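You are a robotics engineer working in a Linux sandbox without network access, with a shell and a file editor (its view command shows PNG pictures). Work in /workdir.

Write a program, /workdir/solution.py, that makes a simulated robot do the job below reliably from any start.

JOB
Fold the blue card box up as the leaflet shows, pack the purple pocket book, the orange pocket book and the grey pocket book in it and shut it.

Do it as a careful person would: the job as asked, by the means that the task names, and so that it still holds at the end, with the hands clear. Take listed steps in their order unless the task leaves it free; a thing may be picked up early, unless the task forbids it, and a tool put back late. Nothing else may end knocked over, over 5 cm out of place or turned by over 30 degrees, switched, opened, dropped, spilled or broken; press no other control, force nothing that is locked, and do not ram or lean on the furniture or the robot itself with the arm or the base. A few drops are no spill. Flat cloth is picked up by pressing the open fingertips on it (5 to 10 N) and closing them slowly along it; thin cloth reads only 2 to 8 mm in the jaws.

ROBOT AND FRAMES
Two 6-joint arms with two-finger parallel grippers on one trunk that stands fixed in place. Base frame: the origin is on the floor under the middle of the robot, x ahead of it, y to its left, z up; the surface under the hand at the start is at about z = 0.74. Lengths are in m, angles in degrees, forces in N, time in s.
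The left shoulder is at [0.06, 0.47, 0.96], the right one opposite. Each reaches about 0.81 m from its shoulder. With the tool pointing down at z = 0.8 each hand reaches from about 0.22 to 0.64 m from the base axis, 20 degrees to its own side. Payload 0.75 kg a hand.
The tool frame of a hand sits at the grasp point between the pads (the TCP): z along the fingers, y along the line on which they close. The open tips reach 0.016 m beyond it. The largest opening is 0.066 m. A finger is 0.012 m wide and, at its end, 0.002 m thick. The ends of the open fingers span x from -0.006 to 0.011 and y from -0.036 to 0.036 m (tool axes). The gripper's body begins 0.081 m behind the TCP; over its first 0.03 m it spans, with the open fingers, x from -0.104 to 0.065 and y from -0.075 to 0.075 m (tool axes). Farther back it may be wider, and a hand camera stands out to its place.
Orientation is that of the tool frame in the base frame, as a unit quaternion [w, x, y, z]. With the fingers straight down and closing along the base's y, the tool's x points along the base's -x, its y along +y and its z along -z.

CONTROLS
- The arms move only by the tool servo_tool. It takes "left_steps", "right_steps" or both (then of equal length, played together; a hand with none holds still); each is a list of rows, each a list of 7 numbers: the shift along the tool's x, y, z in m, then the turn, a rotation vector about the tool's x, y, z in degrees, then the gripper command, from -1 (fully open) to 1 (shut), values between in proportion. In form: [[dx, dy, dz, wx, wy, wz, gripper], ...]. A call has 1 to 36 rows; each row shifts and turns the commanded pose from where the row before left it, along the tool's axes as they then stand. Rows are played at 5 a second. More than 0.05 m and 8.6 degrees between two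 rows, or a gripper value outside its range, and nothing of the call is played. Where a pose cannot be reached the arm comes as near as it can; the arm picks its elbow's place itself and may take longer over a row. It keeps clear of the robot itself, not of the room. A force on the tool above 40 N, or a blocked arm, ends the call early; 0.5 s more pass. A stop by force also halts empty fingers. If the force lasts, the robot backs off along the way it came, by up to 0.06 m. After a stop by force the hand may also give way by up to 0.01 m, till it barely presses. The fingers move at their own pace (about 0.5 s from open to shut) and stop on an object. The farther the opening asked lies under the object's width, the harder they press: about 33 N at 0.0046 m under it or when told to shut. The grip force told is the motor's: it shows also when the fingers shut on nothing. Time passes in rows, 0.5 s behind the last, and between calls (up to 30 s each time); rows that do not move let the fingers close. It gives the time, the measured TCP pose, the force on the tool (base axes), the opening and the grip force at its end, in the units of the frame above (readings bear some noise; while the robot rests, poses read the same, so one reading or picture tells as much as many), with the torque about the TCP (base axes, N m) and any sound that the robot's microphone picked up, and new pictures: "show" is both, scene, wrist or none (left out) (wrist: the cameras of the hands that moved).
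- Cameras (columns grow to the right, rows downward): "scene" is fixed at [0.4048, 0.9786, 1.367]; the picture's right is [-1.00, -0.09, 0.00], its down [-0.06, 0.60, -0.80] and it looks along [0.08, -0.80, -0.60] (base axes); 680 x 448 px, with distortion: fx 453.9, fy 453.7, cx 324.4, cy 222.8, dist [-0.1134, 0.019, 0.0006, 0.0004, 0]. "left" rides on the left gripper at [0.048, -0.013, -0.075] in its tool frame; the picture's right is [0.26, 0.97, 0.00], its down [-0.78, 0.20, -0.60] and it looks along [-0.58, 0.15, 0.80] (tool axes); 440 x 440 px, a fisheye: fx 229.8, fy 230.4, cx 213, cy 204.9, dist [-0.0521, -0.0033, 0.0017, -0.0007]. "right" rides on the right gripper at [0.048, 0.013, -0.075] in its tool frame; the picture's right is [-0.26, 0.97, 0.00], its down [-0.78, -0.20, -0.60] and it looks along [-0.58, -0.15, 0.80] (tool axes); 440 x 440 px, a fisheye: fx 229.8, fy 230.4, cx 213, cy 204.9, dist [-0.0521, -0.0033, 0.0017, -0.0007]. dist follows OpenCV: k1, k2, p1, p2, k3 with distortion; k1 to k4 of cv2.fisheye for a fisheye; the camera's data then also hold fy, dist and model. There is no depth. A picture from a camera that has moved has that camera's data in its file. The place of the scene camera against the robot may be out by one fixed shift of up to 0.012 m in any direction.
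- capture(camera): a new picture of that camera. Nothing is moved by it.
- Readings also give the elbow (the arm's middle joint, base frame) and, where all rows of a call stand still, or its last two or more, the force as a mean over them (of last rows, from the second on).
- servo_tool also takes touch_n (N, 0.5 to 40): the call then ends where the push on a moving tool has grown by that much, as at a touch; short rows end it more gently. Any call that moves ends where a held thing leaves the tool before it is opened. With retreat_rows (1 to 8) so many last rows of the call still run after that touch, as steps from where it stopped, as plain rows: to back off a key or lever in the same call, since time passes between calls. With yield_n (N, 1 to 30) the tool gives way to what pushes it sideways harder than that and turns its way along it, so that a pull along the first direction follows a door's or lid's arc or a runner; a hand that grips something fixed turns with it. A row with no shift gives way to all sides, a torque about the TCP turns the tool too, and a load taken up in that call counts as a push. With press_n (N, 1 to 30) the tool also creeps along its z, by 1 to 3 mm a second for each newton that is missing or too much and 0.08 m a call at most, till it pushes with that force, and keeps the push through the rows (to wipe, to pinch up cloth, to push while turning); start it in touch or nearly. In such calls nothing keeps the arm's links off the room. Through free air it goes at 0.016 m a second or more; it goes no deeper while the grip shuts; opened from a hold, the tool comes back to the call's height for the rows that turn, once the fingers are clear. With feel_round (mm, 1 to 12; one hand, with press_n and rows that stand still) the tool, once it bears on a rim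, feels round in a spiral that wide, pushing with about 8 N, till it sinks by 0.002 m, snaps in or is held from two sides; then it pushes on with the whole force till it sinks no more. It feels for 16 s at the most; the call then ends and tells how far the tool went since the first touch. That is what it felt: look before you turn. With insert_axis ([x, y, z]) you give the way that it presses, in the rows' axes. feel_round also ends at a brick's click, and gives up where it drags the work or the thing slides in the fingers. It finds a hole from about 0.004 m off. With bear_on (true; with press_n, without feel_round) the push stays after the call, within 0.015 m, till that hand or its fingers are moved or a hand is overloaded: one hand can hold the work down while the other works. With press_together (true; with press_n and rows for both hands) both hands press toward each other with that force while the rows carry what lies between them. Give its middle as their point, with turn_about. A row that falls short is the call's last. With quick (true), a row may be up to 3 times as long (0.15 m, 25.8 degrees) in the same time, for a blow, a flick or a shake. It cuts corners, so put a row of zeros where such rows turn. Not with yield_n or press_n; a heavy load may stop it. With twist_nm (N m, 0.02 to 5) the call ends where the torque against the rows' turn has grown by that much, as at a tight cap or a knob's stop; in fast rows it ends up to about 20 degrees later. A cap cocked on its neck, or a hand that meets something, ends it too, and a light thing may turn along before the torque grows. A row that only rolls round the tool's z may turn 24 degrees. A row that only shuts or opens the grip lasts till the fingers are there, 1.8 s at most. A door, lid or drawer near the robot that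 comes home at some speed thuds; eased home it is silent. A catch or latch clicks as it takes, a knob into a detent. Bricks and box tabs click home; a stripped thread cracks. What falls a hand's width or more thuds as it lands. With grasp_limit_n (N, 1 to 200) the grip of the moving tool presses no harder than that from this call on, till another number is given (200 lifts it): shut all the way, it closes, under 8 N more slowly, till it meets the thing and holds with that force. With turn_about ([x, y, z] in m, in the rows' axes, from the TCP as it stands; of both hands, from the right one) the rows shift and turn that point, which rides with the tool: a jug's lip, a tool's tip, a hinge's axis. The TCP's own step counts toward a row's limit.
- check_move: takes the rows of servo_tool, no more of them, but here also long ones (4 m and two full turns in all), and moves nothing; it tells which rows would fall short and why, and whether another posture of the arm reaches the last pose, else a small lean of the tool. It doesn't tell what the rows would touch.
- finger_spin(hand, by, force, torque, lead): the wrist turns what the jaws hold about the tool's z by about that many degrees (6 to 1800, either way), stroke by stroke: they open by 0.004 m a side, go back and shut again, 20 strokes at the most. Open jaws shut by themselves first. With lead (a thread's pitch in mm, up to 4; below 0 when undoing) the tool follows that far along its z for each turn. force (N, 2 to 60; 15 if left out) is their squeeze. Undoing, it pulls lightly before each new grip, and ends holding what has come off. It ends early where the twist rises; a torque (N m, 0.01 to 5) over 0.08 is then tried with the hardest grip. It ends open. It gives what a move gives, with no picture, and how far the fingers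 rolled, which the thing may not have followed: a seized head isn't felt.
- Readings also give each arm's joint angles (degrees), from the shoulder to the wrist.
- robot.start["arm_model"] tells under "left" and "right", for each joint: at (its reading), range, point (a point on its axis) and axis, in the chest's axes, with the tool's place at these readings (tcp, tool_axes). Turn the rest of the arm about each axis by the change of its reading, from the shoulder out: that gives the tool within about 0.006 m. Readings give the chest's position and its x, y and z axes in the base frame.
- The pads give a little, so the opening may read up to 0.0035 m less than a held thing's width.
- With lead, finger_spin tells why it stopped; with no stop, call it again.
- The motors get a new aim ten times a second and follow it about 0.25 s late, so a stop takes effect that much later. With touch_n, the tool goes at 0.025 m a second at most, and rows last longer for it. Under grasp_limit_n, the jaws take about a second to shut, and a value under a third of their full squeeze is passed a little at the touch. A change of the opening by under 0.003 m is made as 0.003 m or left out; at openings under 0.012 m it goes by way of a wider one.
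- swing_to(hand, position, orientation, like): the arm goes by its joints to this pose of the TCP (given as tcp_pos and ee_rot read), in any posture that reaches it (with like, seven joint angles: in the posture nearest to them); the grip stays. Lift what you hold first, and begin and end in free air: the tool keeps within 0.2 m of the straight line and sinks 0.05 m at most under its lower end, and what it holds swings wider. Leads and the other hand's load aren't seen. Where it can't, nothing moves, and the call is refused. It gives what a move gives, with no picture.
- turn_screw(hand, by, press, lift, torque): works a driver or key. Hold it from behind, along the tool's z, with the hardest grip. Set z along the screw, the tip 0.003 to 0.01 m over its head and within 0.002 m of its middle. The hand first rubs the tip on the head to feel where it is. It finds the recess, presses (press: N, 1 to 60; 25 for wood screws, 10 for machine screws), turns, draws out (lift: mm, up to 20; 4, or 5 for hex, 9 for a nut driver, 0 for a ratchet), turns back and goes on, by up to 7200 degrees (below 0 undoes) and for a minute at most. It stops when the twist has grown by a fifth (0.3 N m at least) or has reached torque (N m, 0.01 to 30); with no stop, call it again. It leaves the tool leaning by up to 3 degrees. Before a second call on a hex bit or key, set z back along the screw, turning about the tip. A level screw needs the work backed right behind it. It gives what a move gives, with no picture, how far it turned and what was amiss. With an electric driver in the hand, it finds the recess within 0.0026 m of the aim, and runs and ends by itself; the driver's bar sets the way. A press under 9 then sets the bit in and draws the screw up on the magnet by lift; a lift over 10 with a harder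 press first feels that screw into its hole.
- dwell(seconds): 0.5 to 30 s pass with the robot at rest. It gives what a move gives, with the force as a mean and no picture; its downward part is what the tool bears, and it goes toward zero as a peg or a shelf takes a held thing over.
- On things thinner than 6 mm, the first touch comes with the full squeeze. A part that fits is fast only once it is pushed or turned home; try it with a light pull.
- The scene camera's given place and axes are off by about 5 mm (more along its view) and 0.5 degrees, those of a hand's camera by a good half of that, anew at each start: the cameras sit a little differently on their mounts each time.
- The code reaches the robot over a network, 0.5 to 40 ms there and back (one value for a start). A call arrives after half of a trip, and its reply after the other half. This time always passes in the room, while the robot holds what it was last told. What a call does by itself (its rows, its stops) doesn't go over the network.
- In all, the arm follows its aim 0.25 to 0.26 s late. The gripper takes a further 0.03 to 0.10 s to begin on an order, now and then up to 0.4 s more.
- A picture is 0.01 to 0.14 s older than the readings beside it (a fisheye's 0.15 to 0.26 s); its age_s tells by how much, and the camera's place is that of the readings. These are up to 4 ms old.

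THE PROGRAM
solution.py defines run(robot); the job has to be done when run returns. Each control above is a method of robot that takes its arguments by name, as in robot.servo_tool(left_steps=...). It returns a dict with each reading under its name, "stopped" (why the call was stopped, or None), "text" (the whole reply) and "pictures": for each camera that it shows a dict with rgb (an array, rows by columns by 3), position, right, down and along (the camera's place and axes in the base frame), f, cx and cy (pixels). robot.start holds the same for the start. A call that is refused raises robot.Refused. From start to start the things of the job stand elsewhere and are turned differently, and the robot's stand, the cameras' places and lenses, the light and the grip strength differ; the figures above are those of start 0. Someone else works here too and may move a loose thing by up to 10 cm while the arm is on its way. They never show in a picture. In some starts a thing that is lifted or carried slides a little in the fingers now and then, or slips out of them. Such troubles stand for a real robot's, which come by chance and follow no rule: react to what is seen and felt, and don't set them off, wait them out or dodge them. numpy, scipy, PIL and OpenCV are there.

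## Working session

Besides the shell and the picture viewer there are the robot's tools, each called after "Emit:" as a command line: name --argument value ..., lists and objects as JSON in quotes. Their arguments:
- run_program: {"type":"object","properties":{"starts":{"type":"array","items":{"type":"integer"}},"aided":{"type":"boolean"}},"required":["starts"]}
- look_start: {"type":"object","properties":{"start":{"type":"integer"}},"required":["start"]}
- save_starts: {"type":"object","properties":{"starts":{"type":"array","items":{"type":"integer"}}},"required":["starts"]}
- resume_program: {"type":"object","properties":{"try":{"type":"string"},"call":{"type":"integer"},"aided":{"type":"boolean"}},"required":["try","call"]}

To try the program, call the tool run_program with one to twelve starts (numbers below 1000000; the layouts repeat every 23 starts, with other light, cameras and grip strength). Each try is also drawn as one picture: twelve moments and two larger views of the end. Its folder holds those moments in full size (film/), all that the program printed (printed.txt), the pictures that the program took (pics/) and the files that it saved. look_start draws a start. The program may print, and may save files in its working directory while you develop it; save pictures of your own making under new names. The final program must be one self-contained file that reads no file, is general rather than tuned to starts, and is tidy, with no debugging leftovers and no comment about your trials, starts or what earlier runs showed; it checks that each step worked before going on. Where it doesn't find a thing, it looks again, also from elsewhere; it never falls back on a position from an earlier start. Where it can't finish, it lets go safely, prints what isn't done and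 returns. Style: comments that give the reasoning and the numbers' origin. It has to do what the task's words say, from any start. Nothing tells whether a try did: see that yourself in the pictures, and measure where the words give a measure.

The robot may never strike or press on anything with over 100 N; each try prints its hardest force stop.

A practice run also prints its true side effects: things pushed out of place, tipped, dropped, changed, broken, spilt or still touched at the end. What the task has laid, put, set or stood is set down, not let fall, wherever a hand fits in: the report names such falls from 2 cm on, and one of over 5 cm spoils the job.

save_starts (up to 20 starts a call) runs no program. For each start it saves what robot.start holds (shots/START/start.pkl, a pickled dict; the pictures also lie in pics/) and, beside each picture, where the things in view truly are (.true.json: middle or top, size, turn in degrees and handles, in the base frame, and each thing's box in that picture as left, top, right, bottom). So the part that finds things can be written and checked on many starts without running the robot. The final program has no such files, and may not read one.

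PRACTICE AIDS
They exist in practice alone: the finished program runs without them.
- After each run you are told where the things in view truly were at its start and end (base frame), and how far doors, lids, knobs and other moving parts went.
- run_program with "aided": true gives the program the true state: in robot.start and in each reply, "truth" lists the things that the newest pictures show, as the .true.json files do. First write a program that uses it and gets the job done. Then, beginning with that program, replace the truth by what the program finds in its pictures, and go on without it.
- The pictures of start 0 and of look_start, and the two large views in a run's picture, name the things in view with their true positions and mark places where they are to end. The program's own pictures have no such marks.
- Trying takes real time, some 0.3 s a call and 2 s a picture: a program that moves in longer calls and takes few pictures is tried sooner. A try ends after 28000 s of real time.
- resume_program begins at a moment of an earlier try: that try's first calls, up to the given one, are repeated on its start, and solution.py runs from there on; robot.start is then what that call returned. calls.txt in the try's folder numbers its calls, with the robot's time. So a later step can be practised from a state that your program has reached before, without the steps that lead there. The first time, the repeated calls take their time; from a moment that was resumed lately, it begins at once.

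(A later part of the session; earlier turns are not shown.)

```bash
cd /workdir && cat src/60_bench.py src/65_move.py
```

```text
# --------------------------------------------------------------------------------------- looking

class Bench:
    """Both arms and all that is known of the scene."""

    def __init__(self, robot):
        self.link = Link(robot)
        self.left, self.right = Arm(self.link, "left"), Arm(self.link, "right")
        self.box = self.table = None
        self.books = {}       # books on the table, in the base frame
        self.aboard = {}      # books on the box, in the box frame
        self.locked = False   # whether the front wall's tabs are home

    def use(self, arm):
        """Clear the other arm out of this one's way."""
        # Where both hands are at the box, the left one is on top and has to leave first.
        if arm is self.right or apart(self.left.here(), self.right.here())[0] < 300:
            self.left.park()
        if arm is self.left:
            self.right.park()
        return arm

    def survey(self, arm, place):
        """Look at the flat blank from several postures, and calibrate the arm on its known outline."""
        middle = apply(place, (0, 25, 0))
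        heading = rot_z(atan2(*(middle - arm.shoulder)[1::-1]))
        views, tips = [], []
        # The tool's lean sideways and towards the shoulder, its spin and its distance.
        for side, lean, spin, distance in ((0, 0, 0, 200), (0, -30, 0, 190), (35, 0, -60, 160), (0, 15, -85, 130),
                                           (-35, 0, 0, 160), (-20, -15, 85, 150), (0, 15, 60, 130), (0, 0, 0, 100)):
            # A blank that is out of reach is looked at from farther back and more aslant.
            for far in np.linspace(0, 1, 21):
                R = heading @ rot((side * (1 - 0.7 * far), lean - (55 + lean) * far, 0)) @ rot_z(spin) @ DOWN
                T = tool_at(middle, R, vec(-10 + 50 * far, 0, distance + 280 * far))
                if arm.ease([T]) > 4:
                    arm.travel(T, 50)
                    camera = arm.look()
                    _, rough = match_blank(camera, place[:2, 3], vec(110, 110), yaw_of(place) + np.arange(-12, 13, 2))
                    seen, information, agreeing = fit_blank(camera, rough)
                    if agreeing > 120:
                        views.append((camera, seen, information))
                        tips += find_tips(camera, arm.mount)
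                    break
        if len(views) < 4:
            return None, []
        place, misfit = calibrate(arm, views, tips, place)
        say(arm.name, len(views), len(tips), round(misfit, 1), arm.offsets, arm.mount[:3, 3])
        # Views that disagree mean that the blank was moved in between.
        return place if misfit < 4 else None, [camera for camera, _, _ in views]

    def find_blank(self):
        """Find the blank and calibrate both arms on it. Returns the pictures, or None if it moved meanwhile."""
        self.use(self.left).park()
        scene = Camera(self.link.call("capture", camera="scene")["pictures"]["scene"])
        _, place = match_blank(scene, vec(430, 50), vec(250, 550), np.arange(0, 360, 4))
        arms, places, cameras = (self.left, self.right), [], []
        for arm in arms:
            place, views = self.survey(self.use(arm), place)
            if place is None:
                return None
            places.append(place)
            cameras += [(arm, camera) for camera in views]
        # No view shows how an arm is turned about its shoulder; but both arms have seen the same blank.
        levers = [np.radians(np.cross(Z, T[:3, 3] - arm.shoulder))[:2] for arm, T in zip(arms, places)]
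        turns = np.linalg.solve(np.column_stack([levers[0], -levers[1]]), (places[1] - places[0])[:2, 3])
        say("turns", turns, yaw_of(places[0]) + turns[0] - yaw_of(places[1]) - turns[1])
        if np.abs(turns).max() > 3:
            return None
        for arm, turn in zip(arms, turns):
            arm.offsets[0] += arm.sign * turn
        self.box = Box(about(self.left.shoulder, rot_z(turns[0])) @ places[0])
        return [camera.placed(arm.forward(camera.joints + arm.offsets) @ arm.mount) for arm, camera in cameras]

    def find_things(self):
        """Find the blank and the books, and map the table."""
        cameras = self.find_blank() or self.find_blank() or self.find_blank()
        if not cameras:
            raise Failed("the flat blank is not to be seen")
        cameras += self.find_books(PACKING_ORDER)
        self.table = Table(cameras, self.box.place, self.books.values())

    def find_books(self, colours):
        """Look over the whole table in reach, then closely at the likeliest places of each book."""
        cameras, guesses = [], {colour: [] for colour in colours}
        for x, y in ((350, -130), (580, -130), (580, -380), (350, -380), (350, 20), (550, 100), (580, 370), (350, 300)):
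            arm = self.use(self.right if y < 0 else self.left)
            T = arm.view_pose(vec(x, y, TABLE), 300, Y)
            if T is not None:
                arm.go(T, max(200, self.headroom()), WIDE)
                cameras.append(arm.look())
                for colour in colours:
                    guesses[colour].append(find_book(cameras[-1], colour, on_table(x, y, 0), (170, 280)))
        for colour in colours:
            # Views that see it at the same place back each other up.
            votes = [sum(score ** 3 for other, score in guesses[colour] if apart(book, other)[0] < 20) + own / 10
                     for book, own in guesses[colour]]
            ranked = [guesses[colour][n] for n in np.argsort(votes)[::-1]]
            say(colour, [(round(float(s), 2), *B[:2, 3].astype(int).tolist()) for B, s in ranked[:4]])
            for book, score in ranked[:4]:
                if score < 0.7:
                    book = self.inspect(self.right if book[1, 3] < 0 else self.left, colour, book)
                if book is not None:
                    self.note(colour, book)
                    break
            else:
                raise Failed("the %s book is nowhere to be seen" % colour)
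        return cameras

    def inspect(self, arm, colour, book):
        """Look down on a place; the book's pose if it lies thereabouts."""
        for distance, reach, least in ((170, 25, 0.45), (270, 130, 0.55)):
            T = arm.view_pose(book[:3, 3], max(distance, self.headroom() + 45), book[:3, 0])
            if T is not None:
                self.use(arm).go(T, self.headroom(), WIDE)
                arm.follow([(T, WIDE)])
                found, score = find_book(arm.look(), colour, book, reach)
                self.check_book(colour, found, score)
                if score > least:
                    return found
        return None

    def note(self, colour, book):
        """Remember where a book lies: on the table, or on the box and so moving with it."""
        self.books.pop(colour, None)
        self.aboard.pop(colour, None)
        book = on_table(*book[:2, 3], yaw_of(book))
        local = inverse(self.box.place) @ book
        if abs(local[0, 3]) < 105 and -60 < local[1, 3] < 230:
            self.aboard[colour] = up(CARD) @ local
        else:
            self.books[colour] = book

    def whereabouts(self, colour):
        return self.box.place @ self.aboard[colour] if colour in self.aboard else self.books[colour]

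    def headroom(self):
        """A height over the table at which the fingertips clear the box."""
        return max(100, np.vstack(self.box.corners())[:, 2].max() + 30)

    def see(self, loose=None, focus=(0, 30, 0), guesses=({},)):
        """Look at the box and update its place and angles.

        `loose` gives angles to try for single creases, `guesses` lists whole states to start from."""
        arm, loose = self.use(self.left), loose or {}
        for attempt in range(3):
            across = arm.here()[:3, 1] if attempt == 0 else self.box.place[:3, 2 - attempt]
            T = arm.view_pose(apply(self.box.place, focus), self.headroom() + 110 + 40 * attempt, across)
            if T is None:
                continue
            arm.go(T, self.headroom(), WIDE)
            arm.follow([(T, WIDE)])
            camera = arm.look()
            # The wider search is for a box that was pushed aside.
            for reach, turn in ((30, 4), (150, 90)):
                box, agreement = max((match_box(camera, self.box.folded(guess), loose, reach, turn) for guess in guesses),
                                     key=lambda match: match[1])
                if agreement <= 0.85:
                    self.check_box(box, agreement, 0)
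                if agreement > 0.85:
                    box, agreeing = fit_box(camera, box, loose)
                    self.check_box(box, agreement, agreeing)
                    if agreeing > 50:
                        self.box = box
                        return camera
        raise Failed("the box does not look as it should")

    def approach(self, T, opening, arm=None):
        """Come down from above to a pose in the box frame."""
        arm, T = arm or self.left, self.box.place @ T
        arm.go(T, self.headroom(), opening)
        arm.move(T, opening, speed=20, within=1.0)

    def play(self, stops, push=(0, 0, 0), arm=None, **options):
        """Arm.follow for poses and a push in the box frame."""
        place = self.box.place
        (arm or self.left).follow([(place @ T, opening) for T, opening in stops], push=place[:3, :3] @ push, **options)

    def let_go(self, arm):
        """Open a little, so as not to spread the card round the fingers, draw them out and rise."""
        here = arm.here()
        if apply(here, TIP)[2] < TABLE + self.headroom() - 5:
            arm.follow([(here, np.clip(arm.gap() + 12, 20, WIDE) if arm.gap() > 0.8 else None)], rest=1)
            arm.follow([(arm.raised(here @ up(-40), 0), None)], speed=20)
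            arm.rise(self.headroom())

    def put_down(self, arm):
        """If the jaws still hold a book, lower it until something bears it."""
        if arm.opening == 0 and arm.gap() > 45:
            here = arm.here()
            with suppress(Stopped):
                arm.follow([(up(TABLE + 5 - apply(here, TIP)[2]) @ here, None)], speed=4, touch_n=12)

    def attempt(self, step, *arguments):
        """Do a step; if the robot cuts it short, get clear and return None."""
        try:
            return step(*arguments)
        except Stopped as stop:
            say(stop)
            for arm in (self.left, self.right):
                self.put_down(arm)
                self.let_go(arm)
                arm.take_stock()
            return None

    def wait(self, seconds):
        self.link.call("dwell", seconds=seconds)


# ------------------------------------------------------------------ moving the books and the box

PIVOT = 75 * Y    # about this point the half-folded box turns in the least room


class Mover(Bench):
    """Carrying the books, and sliding the box to where the arms can work on it."""

    @staticmethod
    def plan_carry(arm, book, goal, upright):
        """The least tilted hold across a book that serves at both ends: (hold, goal), or None.

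        A book may be laid either way round. Only an `upright` hand fits between the box's walls."""
        tilts, sides = (range(-20, 21, 5), (-4, 0, 4)) if upright else (range(-45, 46, 5), range(-12, 13, 3))
        for tilt, side in sorted(((t, s) for t in tilts for s in sides), key=lambda lean: abs(lean[0]) + 4 * abs(lean[1])):
            holds = [tool_at((0, 0, max(6, 1.5 + 33 * sin(abs(side)))), rot_y(side) @ rot_x(tilt) @ axes(-Z, way * X)) for way in (1, -1)]
            plans = [(hold, goal @ pose(rot_z(turn))) for hold in holds for turn in (0, 180) if apply(hold, BODY)[:, 2].min() > 20]
            room = [min(arm.ease([T @ hold, up(65 if upright else 35) @ T @ hold]) for T in (book, end)) for hold, end in plans]
            if max(room, default=0) > 3:
                return plans[np.argmax(room)]
        return None

    def bare_spots(self, book, places, near):
        """Where a book could lie on the table with the box at any of `places`, the nearest to `near` first."""
        things = [apply(other, BOOK_CORNERS) for other in self.books.values() if other is not book]
        room = self.table.room(things + [apply(place, np.vstack(self.box.corners())) for place in places], overhang=False)
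        spots = [on_table(x, y, yaw) for x in range(260, 540, 20) for y in range(-300, 241, 20) for yaw in range(0, 180, 30)]
        # The outline takes in the open fingers.
        outline = np.array([(x, y, 0) for x in (-36, 0, 36) for y in (-41, -14, 14, 41)])
        return (spot for spot in sorted(spots, key=lambda T: np.linalg.norm(T[:2, 3] - near)) if room(apply(spot, outline)) > 18)

    def plan_leg(self, book, goal, boxed):
        """The arm, hold and end of a book's next move: to its goal, or else to where the other arm takes over."""
        arms = (self.left, self.right)
        for arm in arms:
            plan = self.plan_carry(arm, book, goal, boxed)
            if plan:
                return (arm, *plan)
        first, second = ([arm for arm in arms if self.plan_carry(arm, T, T, upright)] for T, upright in ((book, False), (goal, boxed)))
        for spot in self.bare_spots(book, [self.box.place], (380, 40)) if first else ():
            if any(self.plan_carry(arm, pose(p=12 * arm.sign * Y) @ spot, goal, boxed) for arm in second):
                for arm in first:
                    plan = self.plan_carry(arm, book, spot, False)
                    if plan:
                        return (arm, *plan)
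        raise Failed("a book lies out of reach")

    def carry(self, arm, book, hold, goal):
        """Carry a book and set it down. Returns where it should now be looked for."""
        arm.go(up(20) @ book @ hold, self.headroom(), WIDE)
        arm.move(up(20) @ book @ hold, WIDE, speed=20, within=1.5)
        arm.follow([(book @ hold, None)], speed=6)
        arm.follow([(book @ hold, 0)], rest=5, grasp_limit_n=20)
        # It is carried no higher than it must be: over the blocks on the table, and over the walls on the way.
        rim = apply(self.box.place, self.box.rim())
        way = np.linspace(book[:2, 3], goal[:2, 3], 30)
        near = np.linalg.norm(rim[:, None, :2] - way, axis=-1).min(1) < 62
        height = rim[near, 2].max(initial=TABLE + 24) - TABLE + 20
        start, end = arm.raised(book @ hold, height), arm.raised(goal @ hold, height)
        say("carry", arm.name, "gap", round(arm.gap(), 1), "h", round(height), "tilt", np.round(np.degrees(np.arcsin(hold[:2, 2]))))
        last = book
        for move in (lambda: arm.follow([(start, None)], speed=15), lambda: arm.travel(end, straight=True),
                     lambda: arm.move(up(8) @ goal @ hold, speed=15, within=1.5)):
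            # The pads give, so a held book reads about a millimetre less than its width.
            if not 49 < arm.gap() < 57:
                arm.rise(self.headroom(), max(30, min(WIDE, arm.gap() + 6)))
                return last
            move()
            last = blend(last, on_table(*apply(arm.here(), TIP)[:2], 0), 0.5)
        arm.follow([(up(-1) @ goal @ hold, None)], speed=4)
        arm.follow([(goal @ hold, 59)], rest=2)
        arm.rise(self.headroom())
        return goal

    def bring(self, colour, goal, boxed):
        """Get a book from wherever it lies to a place in the box or on the table."""
        arm = self.right if self.whereabouts(colour)[1, 3] < -60 else self.left
        for _ in range(10):
            book = self.inspect(arm, colour, self.whereabouts(colour))
            if book is None:
                self.find_books([colour])
                arm = self.right if self.whereabouts(colour)[1, 3] < 0 else self.left
                continue
            self.note(colour, book)
            book = self.whereabouts(colour)
            miss = np.abs(apply(inverse(goal) @ book, BOOK_CORNERS)).max(0) - BOOK / 2
            if (miss[:2] < ((6, 8) if boxed else 15)).all():
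                return
            seen_by, (arm, hold, end) = arm, self.plan_leg(book, goal, boxed)
            # An arm takes a book only where its own camera has just seen it.
            if arm is not seen_by:
                continue
            end = self.attempt(self.carry, arm, book, hold, end)
            self.note(colour, on_table(*apply(arm.here(), TIP)[:2], 0) if end is None else end)
        raise Failed("the %s book does not get to its place" % colour)

    def reach(self, left, options=(1, -1), right=lambda option: [], pressed=()):
        """Make sure that the arms can do a move, if need be by sliding the box on the table.

        `left(option)` and `right(option)` list the hands' poses in the box frame; the usual options
        are the two ways round of the jaws. `pressed` lists points that the table has to bear.
        Returns the best option."""
        moves = [(option, left(option), right(option)) for option in options]

        def room(place, move):
            helper = self.right.ease(place @ T for T in move[2])
            return helper if helper < 0 else min(helper, self.left.ease(place @ T for T in move[1]))

        def merit(move):
            # Of the options that are easy enough, the one with the least swing of the joints wins.
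            ease = room(self.box.place, move)
            if ease < 8:
                return ease
            return min(ease, 25) + 10 - np.abs(self.left.joints(self.box.place @ move[1][0]) - self.left.aim).max() / 36

        def best_route(books):
            # A few steps more are worth it for a place that leaves the arms more room.
            best, most, longest = None, 4, np.inf
            for route in self.routes(books):
                if len(route) > longest or most > 12:
                    break
                ease = max(room(route[-1], move) for move in moves) if self.borne(route[-1], pressed) > 8 else 0
                if ease > most:
                    best, most, longest = route, ease, min(longest, len(route) + 3)
            return best

        for _ in range(10):
            move = max(moves, key=merit)
            if merit(move) > 2.5 and self.borne(self.box.place, pressed) > 0:
                return move[0]
            route = best_route(self.books.values())
            if route:
                self.attempt(self.slide, route)
            else:
                route = best_route([])
                if not route:
                    break
                self.make_way(route)
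            self.see()
        raise Failed("the box cannot be brought within reach")

    def make_way(self, route):
        """Lay aside the book that is most in the way of the box."""
        outlines = [hull(apply(place, np.vstack(self.box.corners()))) for place in route]
        colour = max(self.books, key=lambda colour: max(inside(outline, [p]) for outline in outlines
                                                        for p in apply(self.books[colour], BOOK_CORNERS)))
        spot = next(self.bare_spots(self.books[colour], route, (330, -90)), None)
        if spot is None:
            raise Failed("there is no room on the table")
        self.bring(colour, spot, False)

    def borne(self, place, points):
        """How far some points of the box lie inside the part of the table that surely bears them."""
        return inside(self.table.firm, apply(place, points)) if len(points) else np.inf

    def margins(self, books):
        """A function that tells how far the box at a place is clear of other things, of the robot's
        stand and of tipping off the table."""
        rim, room = self.box.rim(), self.table.room([apply(book, BOOK_CORNERS) for book in books], overhang=True)

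        def margins_at(place):
            points = apply(place, rim)
            return vec(room(points) - 12, points[:, 0].min() - STAND_FRONT + 10, self.borne(place, [30 * Y]) - 55)
        return margins_at

    def routes(self, books):
        """All ways along which the box can be slid and turned in small steps, the shortest first."""
        start, margins = self.box.place, self.margins(books)
        queue, seen = deque([((0, 0, 0), [start], margins(start))]), {(0, 0, 0)}
        while queue:
            (x, y, turn), route, before = queue.popleft()
            yield route
            for cell in [(x + a, y + b, (turn + c) % 48) for step in (1, -1) for a, b, c in step * np.eye(3, dtype=int)]:
                if cell not in seen:
                    seen.add(cell)
                    place = pose(p=15 * vec(*cell[:2], 0)) @ start @ about(PIVOT, rot_z(7.5 * cell[2]))
                    after = margins(place)
                    # Where the box already lies too close to something, it must not get closer.
                    if (after >= np.minimum(before, 0) - 0.01).all():
                        queue.append((cell, route + [place], after))

    def slide(self, route):
        """Slide the box as far along a route as one sweep takes it: by a wall that stands, or else by pressing on its base."""
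        arm, start, margins = self.use(self.left), self.box.place, self.margins(self.books.values())
        if self.locked:
            holds = [tool_at((0, WALL_MIDDLE, 22), rot_y(tilt) @ axes(-Z, way * Y)) for tilt in (0, -25, 25) for way in (1, -1)]
        else:
            holds = [self.box.frame(side) @ tool_at(PANELS[side][1] * 128, rot_z(tilt) @ axes(-PANELS[side][1], way * Z))
                     for tilt in (0, -25, 25) for side in ("left side", "right side") for way in (1, -1) if self.box.angles[side] > 70]
        gripped = bool(holds)
        holds = holds or [tool_at((0, y, CARD - 0.2), rot_z(spin) @ DOWN) for y in (45, 80) for spin in (0, 180)]
        sweeps = ([blend(start @ pose(p=PIVOT), goal @ pose(p=PIVOT), u) @ pose(p=-PIVOT) for u in np.linspace(0, 1, 13)]
                  for goal in route[:0:-1] if apart(start, goal)[1] < 130)
        least = np.minimum(margins(start), 0) - 4
        plans = ((sweep, hold) for sweep in sweeps if all((margins(place) > least).all() for place in sweep) for hold in holds
                 if arm.ease(place @ hold for place in (up(70) @ start, *sweep, up(70) @ sweep[-1])) > 0)
        sweep, hold = next(plans, (None, None))
        if sweep is None:
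            raise Failed("the box is out of reach")
        say("slide", sweep[-1][:2, 3], round(yaw_of(sweep[-1])))
        stops, end = [(place @ hold, None) for place in sweep], sweep[-1] @ hold
        if gripped:
            self.approach(up(38) @ hold, 30)
            self.play([(hold, None)], speed=10)
            self.play([(hold, 0)], rest=2, grasp_limit_n=200)
            arm.follow(stops, speed=10, turn_speed=3)
            arm.follow([(end, 24)], rest=1)
        else:
            self.approach(up(4) @ hold, WIDE)
            self.play([(hold, None)], speed=2)
            # The pads grip the card twice as well as the table does, which resists with about 4 N.
            drag = 4 * unit((end - start @ hold)[:3, 3] + 1e-6)
            arm.follow(stops, push=drag - 10 * Z, speed=8, turn_speed=3)
        arm.follow([(end, None), (up(70) @ end, None)])
        self.box.place = sweep[-1]
```

```bash
cd /workdir && cat src/70_fold.py
```

```text
# --------------------------------------------------------------------------------------- folding

def rest_angle(held):
    """Where a crease springs back to from the angle at which it was held for some seconds."""
    return 0.664 * (held - 14)


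def leaning_in(point, heading, offset):
    """A pose of the right hand, leaning in low over the box's right side, its jaws one above the other.

    With a heading over 0 it comes more from the back. `offset` leads from the fingertip to the point."""
    return tool_at(point, rot_z(heading) @ rot_y(56) @ axes(-Z, -X), TIP + offset)


class Folder(Mover):
    """The folds, all made with the left hand."""

    def stroke(self, name, goal, rim, farthest):
        """Bend a crease towards an angle: one finger holds the card down before it, the other takes
        the far edge of the panel `rim` and is rocked up over the first.

        The holding finger stays within `farthest` of the crease. Returns the angle reached."""
        arm, crease = self.use(self.left), self.box.crease(name)
        out, _, height = apply(inverse(crease), self.box.edge(rim))
        height = max(height, 0)
        length, angle = np.hypot(out, height), atan2(height, out)
        stand = np.clip(WIDE - (3.5 if length > 50 else 5) - max(0, out) - 1.5 * sin(angle), 5, farthest)

        def bend(tilt):
            return tilt + np.degrees(np.arcsin(min(1, (height + stand * sin(tilt)) / length)))

        def span(tilt, bent):
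            return stand * cos(tilt) + length * cos(bent - tilt) - 2.5 * sin(tilt)

        def tool(way, tilt, opening, lift=0):
            # The holding fingertip rolls back a little as the hand rocks.
            return crease @ tool_at((-stand - 1.8 - 0.07 * max(tilt, 0), 0, 1.3 + lift), rot_y(-tilt) @ axes(-Z, way * X),
                                    TIP - Y * way * (opening / 2 + 1.8))

        top = 45 if angle < 42 else 35
        while bend(top) > goal and top > 10:
            top -= 1
        # At the top the jaws close further, until the edge would meet the holding finger.
        goal = min(goal, top + 88 + np.degrees(np.arcsin(min(1, (stand * cos(top) - 2.5 * sin(top) - 1.3) / length))))
        closed = (stand * sin(goal) + 1.5 + 2.3 * cos(goal)) / sin(goal - top) if goal > top + 90 else span(top, goal)
        closed = max(closed, 12.5)
        pinch = max(span(top, bend(top)) - 12, closed, 30, stand * cos(top) + 12)
        flat = height < 6
        # To get at the edge of flat card, the outer fingertip has to come down to the table.
        low = -2.3 if flat else 0
        way = self.reach(lambda w: [tool(w, 0, WIDE, 80), *(tool(w, t, WIDE) for t in np.linspace(0, top, 4)),
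                                    tool(w, top, 20)], pressed=apply(crease, [(0, 0, 0), (-stand, 0, 0)]))
        self.approach(tool(way, low, WIDE, 4), WIDE)
        self.play([(tool(way, low, WIDE), None)], speed=1.5)
        self.play([(tool(way, low, WIDE), None)], -11 * Z)
        first = max(span(0, angle), pinch)
        self.play([(tool(way, low, first), pinch)], -11 * Z, rest=6, grasp_limit_n=5)
        o1 = arm.gap()
        self.play([(tool(way, 0, first), None)], -21 * Z, turn_speed=1.2)
        press = -21 * Z - 3 * crease[:3, 0]
        tilts = np.linspace(0, top, 31 if flat else 16 if angle < 42 else 8)
        self.play([(tool(way, t, max(span(t, bend(t)), pinch)), None) for t in tilts], press, grasp_limit_n=9 if flat else 6)
        free, reached = arm.gap() < pinch + 2, bend(top)
        self.rep("%s top %d d=%.0f o=%.1f/%.1f O=%.1f" % (name, top, stand, o1, first, span(top, reached)), crease)
        if free and height > 15:
            reached = goal
            if pinch > closed + 3:
                self.play([(tool(way, top, o), o) for o in np.arange(closed, pinch - 3, 4)[::-1]], press, rest=1, grasp_limit_n=15)
                self.rep("closed g=%.0f end=%.1f" % (goal, closed), crease)
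        if height > 15 or not free:
            self.wait(6 if free else 3)
        openings = np.arange(WIDE, max(12, arm.gap() + 3), -6)[::-1]
        self.play([(tool(way, top, arm.gap() + 4), None)] + [(tool(way, top, min(WIDE, o + 6)), o) for o in openings], -12 * Z)
        self.play([(tool(way, t, WIDE), WIDE) for t in np.linspace(top, 0, 8)], -6 * Z, turn_speed=7)
        self.play([(tool(way, 0, WIDE, lift), None) for lift in (6, 70)], speed=20)
        # Card that was flat still resists at the top, unless the finger has slipped off its edge.
        return 0 if flat and free else reached

    def fold(self, name, goal, least, rim=None, farthest=46):
        """Bend a crease stroke by stroke, over to `goal`, until it stays at `least` or beyond."""
        for _ in range(9):
            if self.box.angles[name] >= least:
                return
            reached = self.attempt(self.stroke, name, goal, rim or name, farthest)
            if reached:
                self.box.angles[name] = max(self.box.angles[name], rest_angle(reached))
            loose = {name: np.arange(0, 121, 3)}
            if name.endswith("side") and reached and reached > 150:
                # Bent right over, a side presses its ears on the walls, which bends them back.
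                self.box.angles.update({ear: -32 for ear in PANELS if PANELS[ear][0] == name})
            # A low panel's angle shows best from straight above, a steep one's from over the box's middle.
            self.see(loose, apply(self.box.crease(name), X * (20 if self.box.angles[name] < 45 else -75)))
            if reached == goal:
                goal += np.clip(least + 2 - self.box.angles[name], 3, 8)
        if self.box.angles[name] < least - 4:
            raise Failed("the %s does not stay folded" % name)

    def turn_ear(self, name, goal):
        """Take an ear by its faces and swing it in."""
        arm, (side, outward, crease, _) = self.use(self.left), PANELS[name]
        upward, start = PANELS[side][1], self.box.angles[name]

        def tool(way, angle, lift=0, ease=0, upright=90):
            # Meanwhile the side leans out, so that the ear's tip clears the card and the slots in it.
            box = self.box.folded({side: upright - 6 * ease, name: angle})
            T = box.frame(name) @ tool_at(upward * (137 + lift) + outward * (crease + depth(name) - 17) + Z * CARD / 2, axes(-upward, way * Z))
            # The hand leans so as to press the side's far end on the table, against the box's turning along.
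            pitch = np.cross(outward, Z) * (5 if "back" in name else 3) * ease
            return about(upward * 106.5 + outward * 64, rot(pitch)) @ T

        way = self.reach(lambda w: [tool(w, start, 60), *(tool(w, start + (goal - start) * u, 0, u ** 0.5) for u in np.linspace(0, 1, 7))])
        self.approach(tool(way, start, 22), 30)
        self.play([(tool(way, start), None)], speed=8)
        self.play([(tool(way, start), 0)], rest=2, grasp_limit_n=200)
        self.rep(name + " grip")
        if 1 < arm.gap() < 4:
            self.play([(tool(way, start + (goal - start) * u, 0, u ** 0.5), None) for u in np.linspace(0, 1, 26)[1:]])
            self.rep("turned")
            self.wait(5)
            self.box.angles[name] = rest_angle(goal)
            self.play([(tool(way, goal + (rest_angle(goal) - goal) * u, 0, 1 - u), None) for u in np.linspace(0, 1, 9)[1:]], turn_speed=8.4)
            self.rep("back")
            # The side stays where it is left, so it is tipped in until the ear sits on the base and slips in the jaws.
            self.play([(tool(way, rest_angle(goal), upright=97), None)], turn_speed=2, rest=5)
            self.rep("in")
        self.let_go(arm)

    def fold_ear(self, name):
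        side, outward = PANELS[name][:2]
        for _ in range(5):
            camera = self.see({side: np.arange(70, 101, 2), name: np.arange(-45, 100, 3)}, outward * 70 + PANELS[side][1] * 50)
            if self.box.angles[name] > 10:
                angle = find_cut_edge(camera, self.box, name, np.arange(10, 120))
                say(name, angle)
                self.box.angles[name] = angle or 45
                if self.box.angles[name] > 80:
                    return
            self.attempt(self.turn_ear, name, 151)
        raise Failed("the %s does not stay folded" % name)

    def raise_front(self):
        """Get the front wall to stay half up, with its top bent over."""
        for _ in range(8):
            if self.box.angles["front wall"] > 44:
                return
            if self.box.angles["front wall"] < 15:
                # Only with its top out of the way do the jaws span the wall.
                self.fold("wall top", 143, 81, "inner wall", 36)
            reached = self.attempt(self.stroke, "front wall", 95, "front wall", 5)
            if reached:
                self.box.angles["front wall"] = rest_angle(reached)
            self.see({"front wall": np.arange(0, 70, 3), "wall top": np.arange(0, 121, 3)}, (0, -20, 0))
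        raise Failed("the front wall does not stay up")

    def hold(self, left, y, headings):
        """Hold the box still for a move of the left hand, and return the best way round for that.

        The right hand presses the back of a finger on the side wall, at `y`."""
        holds = [leaning_in((106.5, y, 49.8), heading, (0, -7.6, -14)) for heading in headings]
        options = [(way, hold) for way in (1, -1) for hold in holds if all(hands_apart(T, hold) > 18 for T in left(way))]
        way, hold = self.reach(lambda option: left(option[0]), options,
                               lambda option: [up(-15) @ option[1], up(60) @ option[1]], [(95, y, 0)])
        arm = self.use(self.right)
        self.approach(up(9) @ hold, 0, arm)
        self.play([(hold, 0)], arm=arm, speed=3)
        # It also bears inwards, where the ears prop the wall.
        for share in (0.3, 0.6, 1):
            self.play([(pose(p=-1.5 * share * X) @ hold, 0)], -20 * share * Z, arm=arm)
        self.rep("hold", arm=arm)
        return way

    def roll(self):
        """Push the front wall upright with one finger, wrap its top over the ears with the other, and pinch it flat."""
        arm, start = self.left, self.box.angles["front wall"]
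        # The wall pushes back with about 5 N, which would turn the box if it were far from the holding hand.
        x = 35

        def tool(way, outer, lean, opening):
            return tool_at((x, *outer), rot_x(lean) @ axes(-Z, way * Y), TIP - Y * way * opening / 2), opening

        def pushing(way, wall, off=0):
            return tool(way, (-65.5 - 48 * cos(wall) - off, 48 * sin(wall) - 9), 0, WIDE)

        def wrapping(way, bend):
            far = np.interp(bend, (110, 150), (39, 47))
            inner = vec(-57.2 + far * sin(bend) - 1.5 * cos(bend), 49 + far * cos(bend) + 1.5 * sin(bend))
            outer = vec(-65, min(39, inner[1]))
            return tool(way, outer, atan2(*(inner - outer)[::-1]), np.linalg.norm(inner - outer))

        way = self.hold(lambda w: [up(80) @ pushing(w, start, 7)[0], pushing(w, start, 7)[0], wrapping(w, 65)[0], wrapping(w, 170)[0]],
                        25, (-25, -8, 10, 30, 50))
        self.approach(up(55) @ pushing(way, start, 7)[0], WIDE)
        self.play([pushing(way, start, 7)], speed=10)
        for share, walls in enumerate(np.linspace(start, 90, 9).reshape(3, 3), 1):
            self.play([pushing(way, wall) for wall in walls], 1.5 * share * Y, speed=4, grasp_limit_n=200)
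        self.rep("push")
        press = 4.5 * Y - 2 * Z
        self.play([tool(way, (-65.5, 39), 33, WIDE)], press, turn_speed=3)
        self.rep("lean")
        # The jaws are quicker than the arm, so they follow it a row later.
        self.play([(tool(way, (-65.5, 39), 33, opening)[0], min(WIDE, opening + 3.5)) for opening in np.linspace(WIDE, 50, 6)], press)
        self.rep("over")
        for share, bends in enumerate(np.linspace(65, 158, 20).reshape(4, 5)):
            self.play([wrapping(way, bend) for bend in bends], press - 3 * share * Z, speed=5)
            self.rep("wrap")
        for _ in range(3):
            self.play([tool(way, (-65.5, 6), 0, 27)], press - 7 * Z, rest=1)
            rolled = self.pinch(way, x)
            if rolled:
                break
        if rolled:
            self.box.angles.update({name: 90 for name in PANELS if name.endswith(("side", "front ear", "front wall"))})
            self.box.angles.update({"wall top": 72, "inner wall": 106})
        self.let_go(arm)
        return rolled

    def pinch(self, way, x):
        """Pinch the inner wall against the outer one. Returns whether they now lie together.

        The tabs scrape over the base, and only a pinch at the very edge, with a slight pull up, moves them."""
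        def tool(height, opening):
            return tool_at((x, -65.5, height), axes(-Z, way * Y), TIP - Y * way * opening / 2)

        # The double wall reads 8.4 mm with the tabs over their slots, and 9.3 mm with them on the slots' edges.
        for height in range(6, 12):
            self.play([(tool(height, max(9, self.left.gap() - 5)), 0)], rest=3, grasp_limit_n=200)
            self.rep("shut")
            if self.left.gap() < 8.7:
                break
        self.play([(tool(5, self.left.gap()), 0)], -2 * Z, rest=8)
        return 6 < self.left.gap() < 11.5

    def seat_tabs(self):
        """Pinch the double wall once more, over each tab."""
        arm = self.use(self.left)

        def tool(way, x, height):
            return tool_at((x, WALL_MIDDLE, height), axes(-Z, way * Y))

        way = self.reach(lambda w: [tool(w, x, height) for x in (-40, 40) for height in (90, 5)])
        for x in (-40, 40):
            self.approach(tool(way, x, 62), 30)
            self.play([(tool(way, x, 5), None), (tool(way, x, 5), 14)], speed=8, rest=2)
            self.pinch(way, x)
            self.let_go(arm)

    def press_ridge(self):
        """Press the wall's top flat. Returns how high it then stands."""
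        arm = self.use(self.left)

        def tool(way, height):
            return tool_at((0, WALL_MIDDLE + 3, height), axes(-Z, way * X))

        way = self.reach(lambda w: [tool(w, 100), tool(w, 50)], pressed=[(0, -64, 0)])
        self.approach(tool(way, 59), WIDE)
        self.play([(tool(way, 52), None)], speed=2)
        for force in (8, 16, 23):
            self.play([(tool(way, 51), None)], -force * Z, rest=2)
        self.rep("ridge")
        self.wait(2)
        height = apply(arm.pose(), TIP)[2] - TABLE
        self.play([(tool(way, lift), None) for lift in (57, 100)])
        return height

    def lock_front(self):
        """Roll the front wall over the ears, until its two tabs have clicked into their slots."""
        for _ in range(4):
            clicks = self.link.clicks
            if self.box.angles["front wall"] < 80:
                self.raise_front()
                self.attempt(self.roll)
                self.see({"front wall": np.arange(30, 91, 2)}, (0, 0, 0))
                self.mark("rolled")
            if self.box.angles["front wall"] > 80:
                if self.link.clicks < clicks + 2:
                    self.attempt(self.seat_tabs)
                height = self.attempt(self.press_ridge)
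                self.box.angles.update({"wall top": 90, "inner wall": 90})
                self.see({"front wall": np.arange(30, 91, 2)}, (0, 0, 0))
                # With its tabs in the slots the wall is 51 mm high, and 2.5 mm more if they stand on the base.
                if self.box.angles["front wall"] > 80 and height and (height < 52 or self.link.clicks >= 2):
                    self.box.angles["front wall"], self.locked = 90, True
                    return
        raise Failed("the front wall does not lock")
```

```bash
cd /workdir && cat src/75_pack.py dev/f2.py dev/harness.py dev/hooks.py mk.py; cat ed.py o.py st.py tm.py
```

```text
# -------------------------------------------------------------------------- packing and shutting

SPRUNG = {"back wall": 50, "lid": 50}    # where the lid springs back to, if nothing holds it


class Packer(Folder):
    """Putting the books in and shutting the lid."""

    def spread(self):
        """Open the jaws between the two outer books, which slides them apart for the third."""
        def tool(way, height):
            return tool_at((0, 8, height), axes(-Z, way * X))

        self.use(self.left)
        way = self.reach(lambda w: [tool(w, 80), tool(w, 8)])
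        self.approach(tool(way, 26), 26)
        self.play([(tool(way, 9), None)], speed=6)
        self.play([(tool(way, 9), opening) for opening in range(30, 63, 4)], rest=2)
        self.left.rise(self.headroom())

    def pack(self):
        """Lay the books side by side. The fingers widen upwards, so 56 mm is as far out as they go."""
        for colour, x in zip(PACKING_ORDER, (-56, 56, 0)):
            if x == 0:
                self.spread()
            self.bring(colour, self.box.place @ pose(p=(x, 8, CARD)), True)
        self.see()

    @staticmethod
    def at_lid(way, rear, lean, opening):
        """A stop of the left hand with its rear fingertip at `rear`, leaning forward by `lean`.

        It works close to the holding hand, or it would turn the box, and so it leans away from that hand."""
        return tool_at(rear + 68 * X, rot_x(lean) @ rot_y(-15) @ axes(-Z, way * Y), TIP + way * vec(5, opening / 2, 0)), opening

    def lifting(self, way, angle, back=0):
        """The pose that holds the flap by its faces while the back wall and lid stand at an angle."""
        lean = np.interp(angle, (35, 70), (0, 20))
        box = self.box.folded({"back wall": angle, "lid": 0, "lid flap": 90 + lean - angle})
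        return self.at_lid(way, apply(box.frame("lid flap"), (0, 249, 0)) + back * Y, lean, CARD)[0]

    def pushing(self, way, angle, back=0, opening=WIDE):
        """The stop at which the rear finger pushes the lid, 24 mm from its end, to an angle with the table."""
        wall = min(0.89 * angle, 88)
        end = self.box.folded({"back wall": wall, "lid": angle - wall}).edge("lid")
        steep = max(angle, 90)
        return self.at_lid(way, end + rot_x(steep) @ vec(0, -24, -CARD / 2) + back * Y, 0, opening)

    def tucking(self, way, wall, angle, flap, wider=0):
        """The stop at which the fingertips straddle the flap's crease."""
        box = self.box.folded({"back wall": wall, "lid": angle - wall, "lid flap": flap})
        rear, front = apply(box.frame("lid"), (0, 230 - 24, 0)), apply(box.frame("lid flap"), (0, 230 + 25, 0))
        return self.at_lid(way, rear, atan2(*(rear - front)[:0:-1]), min(WIDE, np.linalg.norm(rear - front) + wider))

    def lift_lid(self, way):
        """Lift the lid by its flap, until the back wall stays up far enough for a finger to get behind."""
        self.approach(up(26) @ self.lifting(way, 0, 12), 50)
        self.play([(self.lifting(way, 0, 12), None)], speed=8)
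        self.play([(self.lifting(way, 0, 12 * u), 14 + 36 * u) for u in np.linspace(1, 0, 8)])
        self.play([(self.lifting(way, 0), 0)], rest=3, grasp_limit_n=200)
        self.rep("grip")
        if not 1 < self.left.gap() < 4:
            raise Stopped("the jaws missed the flap")
        self.play([(self.lifting(way, angle), None) for angle in np.linspace(0, 70, 15)], speed=7)
        self.rep("lift")
        self.wait(4)
        self.play([(self.lifting(way, angle), None) for angle in np.linspace(70, 32, 6)], speed=12)
        self.box.angles["back wall"] = 30
        self.play([(self.lifting(way, 32), WIDE)], rest=2)
        self.play([self.pushing(way, 30, 14)], speed=15)
        self.rep("behind")

    def close_lid(self):
        """Push the lid up and over with one finger, tuck its flap in with the other, and press it home."""
        flat, flap = self.box.angles["back wall"] < 15, self.box.angles["lid flap"] - 13
        start = min(range(30, 121, 2), key=lambda angle: abs(64 + 166 * cos(angle) - self.box.edge("lid")[1]))

        def poses(way):
            first = self.lifting(way, 0, 12) if flat else self.pushing(way, start, 25)[0]
            return [up(60) @ first, first, self.lifting(way, 70), self.pushing(way, 90)[0],
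                    self.tucking(way, 88, 138, flap)[0], self.tucking(way, 85, 164, 96)[0]]

        # Only at the front corner is the holding finger out of the wing's way.
        way = self.hold(poses, -53, (-40, -20, 0, 20))
        if flat:
            self.lift_lid(way)
        else:
            self.approach(self.pushing(way, start, 25)[0], WIDE)
        self.box.angles.update(SPRUNG)
        self.play([self.pushing(way, angle) for angle in np.linspace(start, 138, 24)], -2 * Y, speed=7, grasp_limit_n=200)
        self.rep("push")
        # The front finger has to get onto the flap's face; on its edge the lid would jam between the jaws.
        self.play([self.tucking(way, 88, 138, flap, 20)], -2 * Y, turn_speed=3)
        self.play([(T, opening + 3) for T, opening in (self.tucking(way, 88, 138, flap, wider) for wider in (12, 8, 4, 0))], -2 * Y)
        self.rep("over")
        # Pushed at its flap, the lid draws back until the wings catch on the back ears.
        for wall, angle, bend, force in ((88, 147, flap + 8, -1), (87, 149, 68, 1), (84, 151, 82, 3),
                                         (84, 155, 94, 4), (84.5, 159, 99, 4), (85, 164, 98, 4)):
            self.play([self.tucking(way, wall, angle, bend)], force * Y - Z, speed=4, turn_speed=3)
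            self.rep("tuck %d" % angle)
        self.play([self.pushing(way, 166, 0, 48)], -2 * Z, speed=4, turn_speed=3)
        here = self.right.here()
        self.right.follow([(up(2) @ here, None), (up(4) @ here @ up(-70), None)], speed=10)
        self.rep("free")
        self.play([self.pushing(way, angle, 0, 48) for angle in (173, 180.5)], -4 * Z, speed=3)
        self.rep("home")
        self.wait(5)
        self.play([(up(10) @ self.pushing(way, 180, 0, 48)[0], None)], speed=3)
        self.left.rise(self.headroom())
        self.rep("up")

    def shut(self):
        """Close the lid until it stays down. It has no catch: the springy flap holds it against the front wall."""
        for _ in range(4):
            before = dict(self.box.angles)
            self.attempt(self.close_lid)
            # A flap that missed was pressed flat on the wall's top, and springs back to about 27 degrees.
            self.see({"lid": np.arange(0, 97, 4)}, (-70, 0, 0),
                     [{"back wall": 88, "lid": 92, "lid flap": 86}, {**SPRUNG, "lid flap": 27}, {"back wall": 30, "lid": 0}, before])
            if self.box.angles["back wall"] + self.box.angles["lid"] > 170:
                return
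        raise Failed("the lid does not stay shut")
def steps(J):
    yield 'found',J.find_things
    yield 'side1',lambda:J.fold('left side',163,89)
    yield 'sides',lambda:J.fold('right side',163,89)
    yield 'ears',lambda:[J.fold_ear(n+' ear') for n in ('right front','right back','left back','left front')]
    yield 'inner',lambda:J.fold('wall top',143,81,'inner wall',36)
    yield 'front',J.raise_front
    yield 'locked',J.lock_front
    yield 'wings',lambda:[J.fold(n+' lid wing',156,88) for n in ('left','right')]
    yield 'flap',lambda:J.fold('lid flap',100,52)
    yield 'packed',J.pack
    yield 'shut',J.shut
def main(robot):
    J=revive(robot,Packer) if RESUME else Packer(robot); go=not RESUME; BENCH.append(J)
    for name,f in steps(J):
        if go:
            f(); J.mark(name)
            if name==UNTIL: break
        go=go or name==FROM
# ---- dev harness
import pickle, traceback, base64, zlib, time
np.set_printoptions(precision=2,suppress=True,linewidth=170)
BENCH=[];LOG=[];OUT=[];STATES={}
def say(*a): OUT.append('#%d '%Link.n+' '.join(str(x) for x in a))
Link.n=0
_call=Link.call
def _logged(self,control,**kw):
    r=_call(self,control,**kw); Link.n+=1
    for l in r['text'].split('\n'):
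        if re.search('sound|click|thud|heard|microph',l): say('SOUND',l[:120])
    LOG.append(dict(bench=BENCH[0].state() if BENCH else None,n=Link.n,control=control,kw=kw,r=r,arms={k:dict(off=a.offsets,mount=a.mount,cmd=a.command,all=pickle.loads(pickle.dumps({k:v for k,v in a.__dict__.items() if k!='link'}))) for k,a in getattr(self,'arms',{}).items()}))
    return r
Link.call=_logged
_ai=Arm.__init__
def _arm_init(self,link,name):
    _ai(self,link,name); link.__dict__.setdefault('arms',{})[name]=self
Arm.__init__=_arm_init
def tru(link):
    return {t['name'].replace('blue card box','').strip() or 'box':t for t in link.reply.get('truth',[])}
SHORT={'left side':'LS','right side':'RS','left front ear':'LFE','right front ear':'RFE','left back ear':'LBE','right back ear':'RBE','front wall':'FW','wall top':'WT','inner wall':'IW','back wall':'BW','lid':'LID','lid flap':'FL','left lid wing':'LW','right lid wing':'RW'}
def angles(link):
    T=tru(link); s=' '.join('%s=%g'%(v,T[k]['now']) for k,v in SHORT.items() if k in T and abs(T[k]['now'])>0.4)
    b=T.get('box')
    return s+(' | box %s %g tilt %s'%(b['centre'],b['yaw'],b.get('tilt')) if b else ' | no box')
def checkpoint(name,link,**extra):
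    STATES[name]=dict(n=Link.n,arms={k:{a:b for a,b in v.__dict__.items() if a!='link'} for k,v in link.arms.items()},extra=extra)
    STATES[name]=pickle.loads(pickle.dumps(STATES[name])); say('checkpoint',name)
def restore(robot):
    S=pickle.loads(zlib.decompress(base64.b64decode(RESUME))); link=Link(robot); Link.n=S['n']; link.arms={}
    for k,d in S['arms'].items():
        a=Arm.__new__(Arm); a.push=np.zeros(3); a.__dict__.update(d); a.link=link; link.arms[k]=a; a.__dict__.setdefault('aim',a.reading())
    return link,S['extra']
def run(robot):
    try: main(robot)
    except Exception: say(traceback.format_exc()); print('EXC')
    if BENCH and BENCH[0].table: pickle.dump(dict(BENCH[0].table.__dict__),open('table.pkl','wb'))
    pickle.dump(LOG,open('log.pkl','wb')); pickle.dump(STATES,open('states.pkl','wb')); open('out.txt','w').write('\n'.join(OUT)+'\n')
def rep(arm,box,tag,show='none'):
    g=float(np.clip(1-2*arm.opening/WIDE,-1,1))
    if show!='none': arm.link.call('servo_tool',show=show,**{arm.name+'_steps':[[0.]*6+[g]]})
    r=arm.link.reply; T=inverse(box)@arm.pose(); o=r[arm.name+'_opening']*1000
    f=lambda v:np.round(v,1)
    say(tag,'tips',f(apply(T,TIP+(0,-o/2,0))),f(apply(T,TIP+(0,o/2,0))),'open %.1f'%o,r[arm.name+'_grasp_force'],'F',np.round(box[:3,:3].T@r.get(arm.name+'_mean force') if 'mean force' in r['text'] else box[:3,:3].T@r[arm.name+'_contact_force']),angles(arm.link))
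def tbox(link,box,ref):
    t=tru(link)['box']; return on_table(*(box[:2,3]+np.array(t['centre'][:2])*1000-ref),yaw_of(box))

FLAT={}
def true_box(link,box):
    """dev: the box state from the truth"""
    T=tru(link); P=[];Q=[]
    for k in PANELS:
        if k in T: box.angles[k]=T[k]['now']
    box.place=np.eye(4)
    for k,t in T.items():
        if k in CENTRES: P.append(apply(box.frame(k if k!='box' else 'base'),CENTRES[k])[:2]); Q.append(np.array(t['centre'][:2])*1000)
    P=np.array(P);Q=np.array(Q);p=P-P.mean(0);q=Q-Q.mean(0)
    yaw=atan2((p[:,0]*q[:,1]-p[:,1]*q[:,0]).sum(),(p*q).sum())
    box.place=on_table(*(Q.mean(0)-rot_z(yaw)[:2,:2]@P.mean(0)),yaw)
    return box
CENTRES={'front wall': (0.3, -88.6, 1.5), 'wall top': (0.1, -115.8, 1.5), 'inner wall': (-0.2, -143.0, 1.5), 'back wall': (-0.0, 87.6, 1.5), 'lid': (0.1, 171.2, 1.5), 'lid flap': (-0.2, 249.3, 1.5), 'left side': (-130.4, -0.2, 1.5), 'left front ear': (-130.7, -90.1, 1.5), 'left back ear': (-130.4, 87.4, 1.5), 'left lid wing': (-119.7, 174.1, 1.5), 'box': (0.0, 0.0, 1.5)}
for _k,_v in list(CENTRES.items()):
    if _k.startswith('left'): CENTRES['right'+_k[4:]]=(-_v[0],_v[1],_v[2])
def true_book(link,c):
    t=tru(link).get(c+' pocket book'); return None if t is None else pose(rot_z(t['yaw']),np.array(t['centre'])*1000-Z*8)
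def _check_box(self,box,agreement,n):
    T=tru(self.link)
    if 'box' not in T: say('see %.2f %d'%(agreement,n),{SHORT[k]:round(v) for k,v in box.angles.items() if v}); return
    t=true_box(self.link,Box(np.eye(4),box.angles)); d=inverse(t.place)@box.place
    say('see %.2f %d'%(agreement,n),'err',np.round(d[:2,3],1),'%.1f'%yaw_of(d),' '.join('%s%+.0f'%(SHORT[k].lower(),box.angles[k]-t.angles[k]) for k in SHORT if abs(box.angles[k]-t.angles[k])>1.5),angles(self.link))
def _check_book(self,c,B,score):
    T=true_book(self.link,c)
    say(c,'%.2f'%score,B[:2,3].round(),*(() if T is None else ('err',(B-T)[:2,3].round(),round((yaw_of(B)-yaw_of(T)+90)%180-90))))
def _rep(self,tag,C=np.eye(4),arm=None): rep(arm or self.left,self.box.place@C,tag)
def _mark(self,name):
    d={k:v for k,v in self.__dict__.items() if k not in ('link','left','right','box','table')}
    checkpoint(name,self.link,d=d,box=dict(self.box.__dict__),table=dict(self.table.__dict__))
def _state(self):
    return pickle.loads(pickle.dumps(dict(d={k:v for k,v in self.__dict__.items() if k not in ('link','left','right','box','table')},box=self.box and dict(self.box.__dict__))))
Bench.state=_state
Bench.check_box=_check_box; Bench.check_book=_check_book; Bench.rep=_rep; Bench.mark=_mark
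def revive(robot,cls):
    link,ex=restore(robot); J=cls.__new__(cls); J.__dict__.update(ex['d']); J.link=link; J.left=link.arms['left']; J.right=link.arms['right']
    J.box=Box(**ex['box']); J.table=Table.__new__(Table); J.table.__dict__.update(ex['table'])
    if J.books and not hasattr(J.table,'v2'): J.table.firm=hull(np.vstack([J.table.firm[:,0]]+[apply(B,BOOK_CORNERS)[:,:2] for B in J.books.values()]))
    return J
import sys,glob,pickle,base64,zlib,os
# [UNTIL=x] mk.py experiment [run_dir checkpoint]
s=''.join(open(f).read() for f in sorted(glob.glob('src/*.py')))+open('dev/harness.py').read()+open('dev/hooks.py').read()
s+='UNTIL=%r\n'%os.environ.get('UNTIL')
if len(sys.argv)>2:
    d=glob.glob('runs/'+sys.argv[2]+'*')[0]
    if sys.argv[3].isdigit():
        e=[e for e in pickle.load(open(f'{d}/log.pkl','rb')) if e['n']==int(sys.argv[3])][0]
        S=dict(n=e['n'],arms={k:v['all'] for k,v in e['arms'].items()},extra=dict(**e['bench'],table=pickle.load(open(f'{d}/table.pkl','rb')))); sys.argv[3]=sys.argv[4]
    else: S=pickle.load(open(f'{d}/states.pkl','rb'))[sys.argv[3]]
    s+='FROM=%r\nRESUME=%r\n'%(sys.argv[3],base64.b64encode(zlib.compress(pickle.dumps(S)))); print('resume',d,'call',S['n'])
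else: s+='RESUME=FROM=None\n'
open('solution.py','w').write(s+open(sys.argv[1]).read())
import glob
def sub(p,a,b):
    p=glob.glob('/workdir/src/%s*'%p)[0] if isinstance(p,int) else p
    s=open(p).read(); assert a in s,(p,a); open(p,'w').write(s.replace(a,b))
def cut(p,a,b,new):
    p=glob.glob('/workdir/src/%s*'%p)[0] if isinstance(p,int) else p
    s=open(p).read(); i=s.index(a); j=s.index(b,i+1) if b else len(s); open(p,'w').write(s[:i]+new+s[j:])
import sys,glob,re
# o.py [run glob|-] [from call] [regex]: compact log, only angles that changed
a=sys.argv[1:]+['']*3
d=sorted(glob.glob('/workdir/runs/*'))[-1] if a[0] in('','-') else glob.glob('/workdir/runs/'+a[0])[0]
last={};n=0;on=False;lb=''
for l in open(d+'/out.txt'):
    def f(m):
        k,v=m.group(1),float(m.group(2))
        if abs(last.get(k,0)-v)<1: return ''
        last[k]=v; return '%s=%.0f '%(k,v)
    if l[0]=='#': on=int(l.split()[0][1:])>=int(a[1] or 0)
    if not on or not re.search(a[2],l) or re.match(r'\s+[~^]+$|.*checkpoint',l): continue
    if l[0]==' ' and 'File' not in l: continue
    l=re.sub(r'\b([A-Z]{2,3})=(-?[\d.]+) ',f,l.rstrip())
    l=re.sub(r'\s+',' ',l).replace('[ ','[').replace(' ]',']').replace('tilt 0','').replace('. ',' ').replace('.]',']').replace('File "solution.py", ','')
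    l=re.sub(r', 0\.74[12]','',l).replace('[0.','[.').replace(', 0.',' .').replace('| box ','|').replace('tips ','').replace('open ','o')
    if '|' in l:
        h,b=l.rsplit('|',1); l=h+('' if b==lb else '|'+b); lb=b
    print(l[:200]); n+=1
    if n>70: print('...'); break
import sys,glob,re
# st.py first_run: one line a run
for d in sorted(glob.glob('/workdir/runs/*')):
    if int(d.split('/')[-1][:3])<int(sys.argv[1]): continue
    try: L=open(d+'/out.txt').read().split('\n')
    except OSError: print(d[14:],'no log'); continue
    cp=[l.split()[2]+l.split()[0] for l in L if 'checkpoint' in l]
    print(d[14:],*cp,'| stops',sum('arm was' in l or 'fell short' in l or 'missed' in l for l in L),'|',*[l[:150] for l in L if re.match(r'\S*(Error|Failed|Stopped|Refused)',l)])
exec(open('L.py').read()); import sys
ims=[]
for g in sys.argv[1:]:
    d=glob.glob('runs/'+g)[0]; t=Table.__new__(Table); t.__dict__.update(pickle.load(open(d+'/table.pkl','rb'))); i=int(d.split('start')[-1])
    im=np.zeros(t.free.shape+(3,),np.uint8); im[t.air>0]=(60,60,110); im[t.free>0]=(200,190,160)
    pl=lambda p,c:cv2.polylines(im,[((np.array(p)[:,:2]-t.LOW)/t.STEP).astype(np.int32)],True,c,1)
    pl(t.firm[:,0],(0,150,0)); S=pickle.load(open(d+'/states.pkl','rb'))['found']['extra']
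    pl(apply(S['box']['place'],np.c_[OUTLINE,0*OUTLINE[:,0]]),(0,0,255))
    for B in S['d']['books'].values(): pl(hull(apply(B,BOOK_CORNERS))[:,0],(255,0,0))
    ims.append(np.pad(im.transpose(1,0,2)[::-1,::-1],((2,2),(2,2),(0,0)),constant_values=255))
sheet(ims,2)
```

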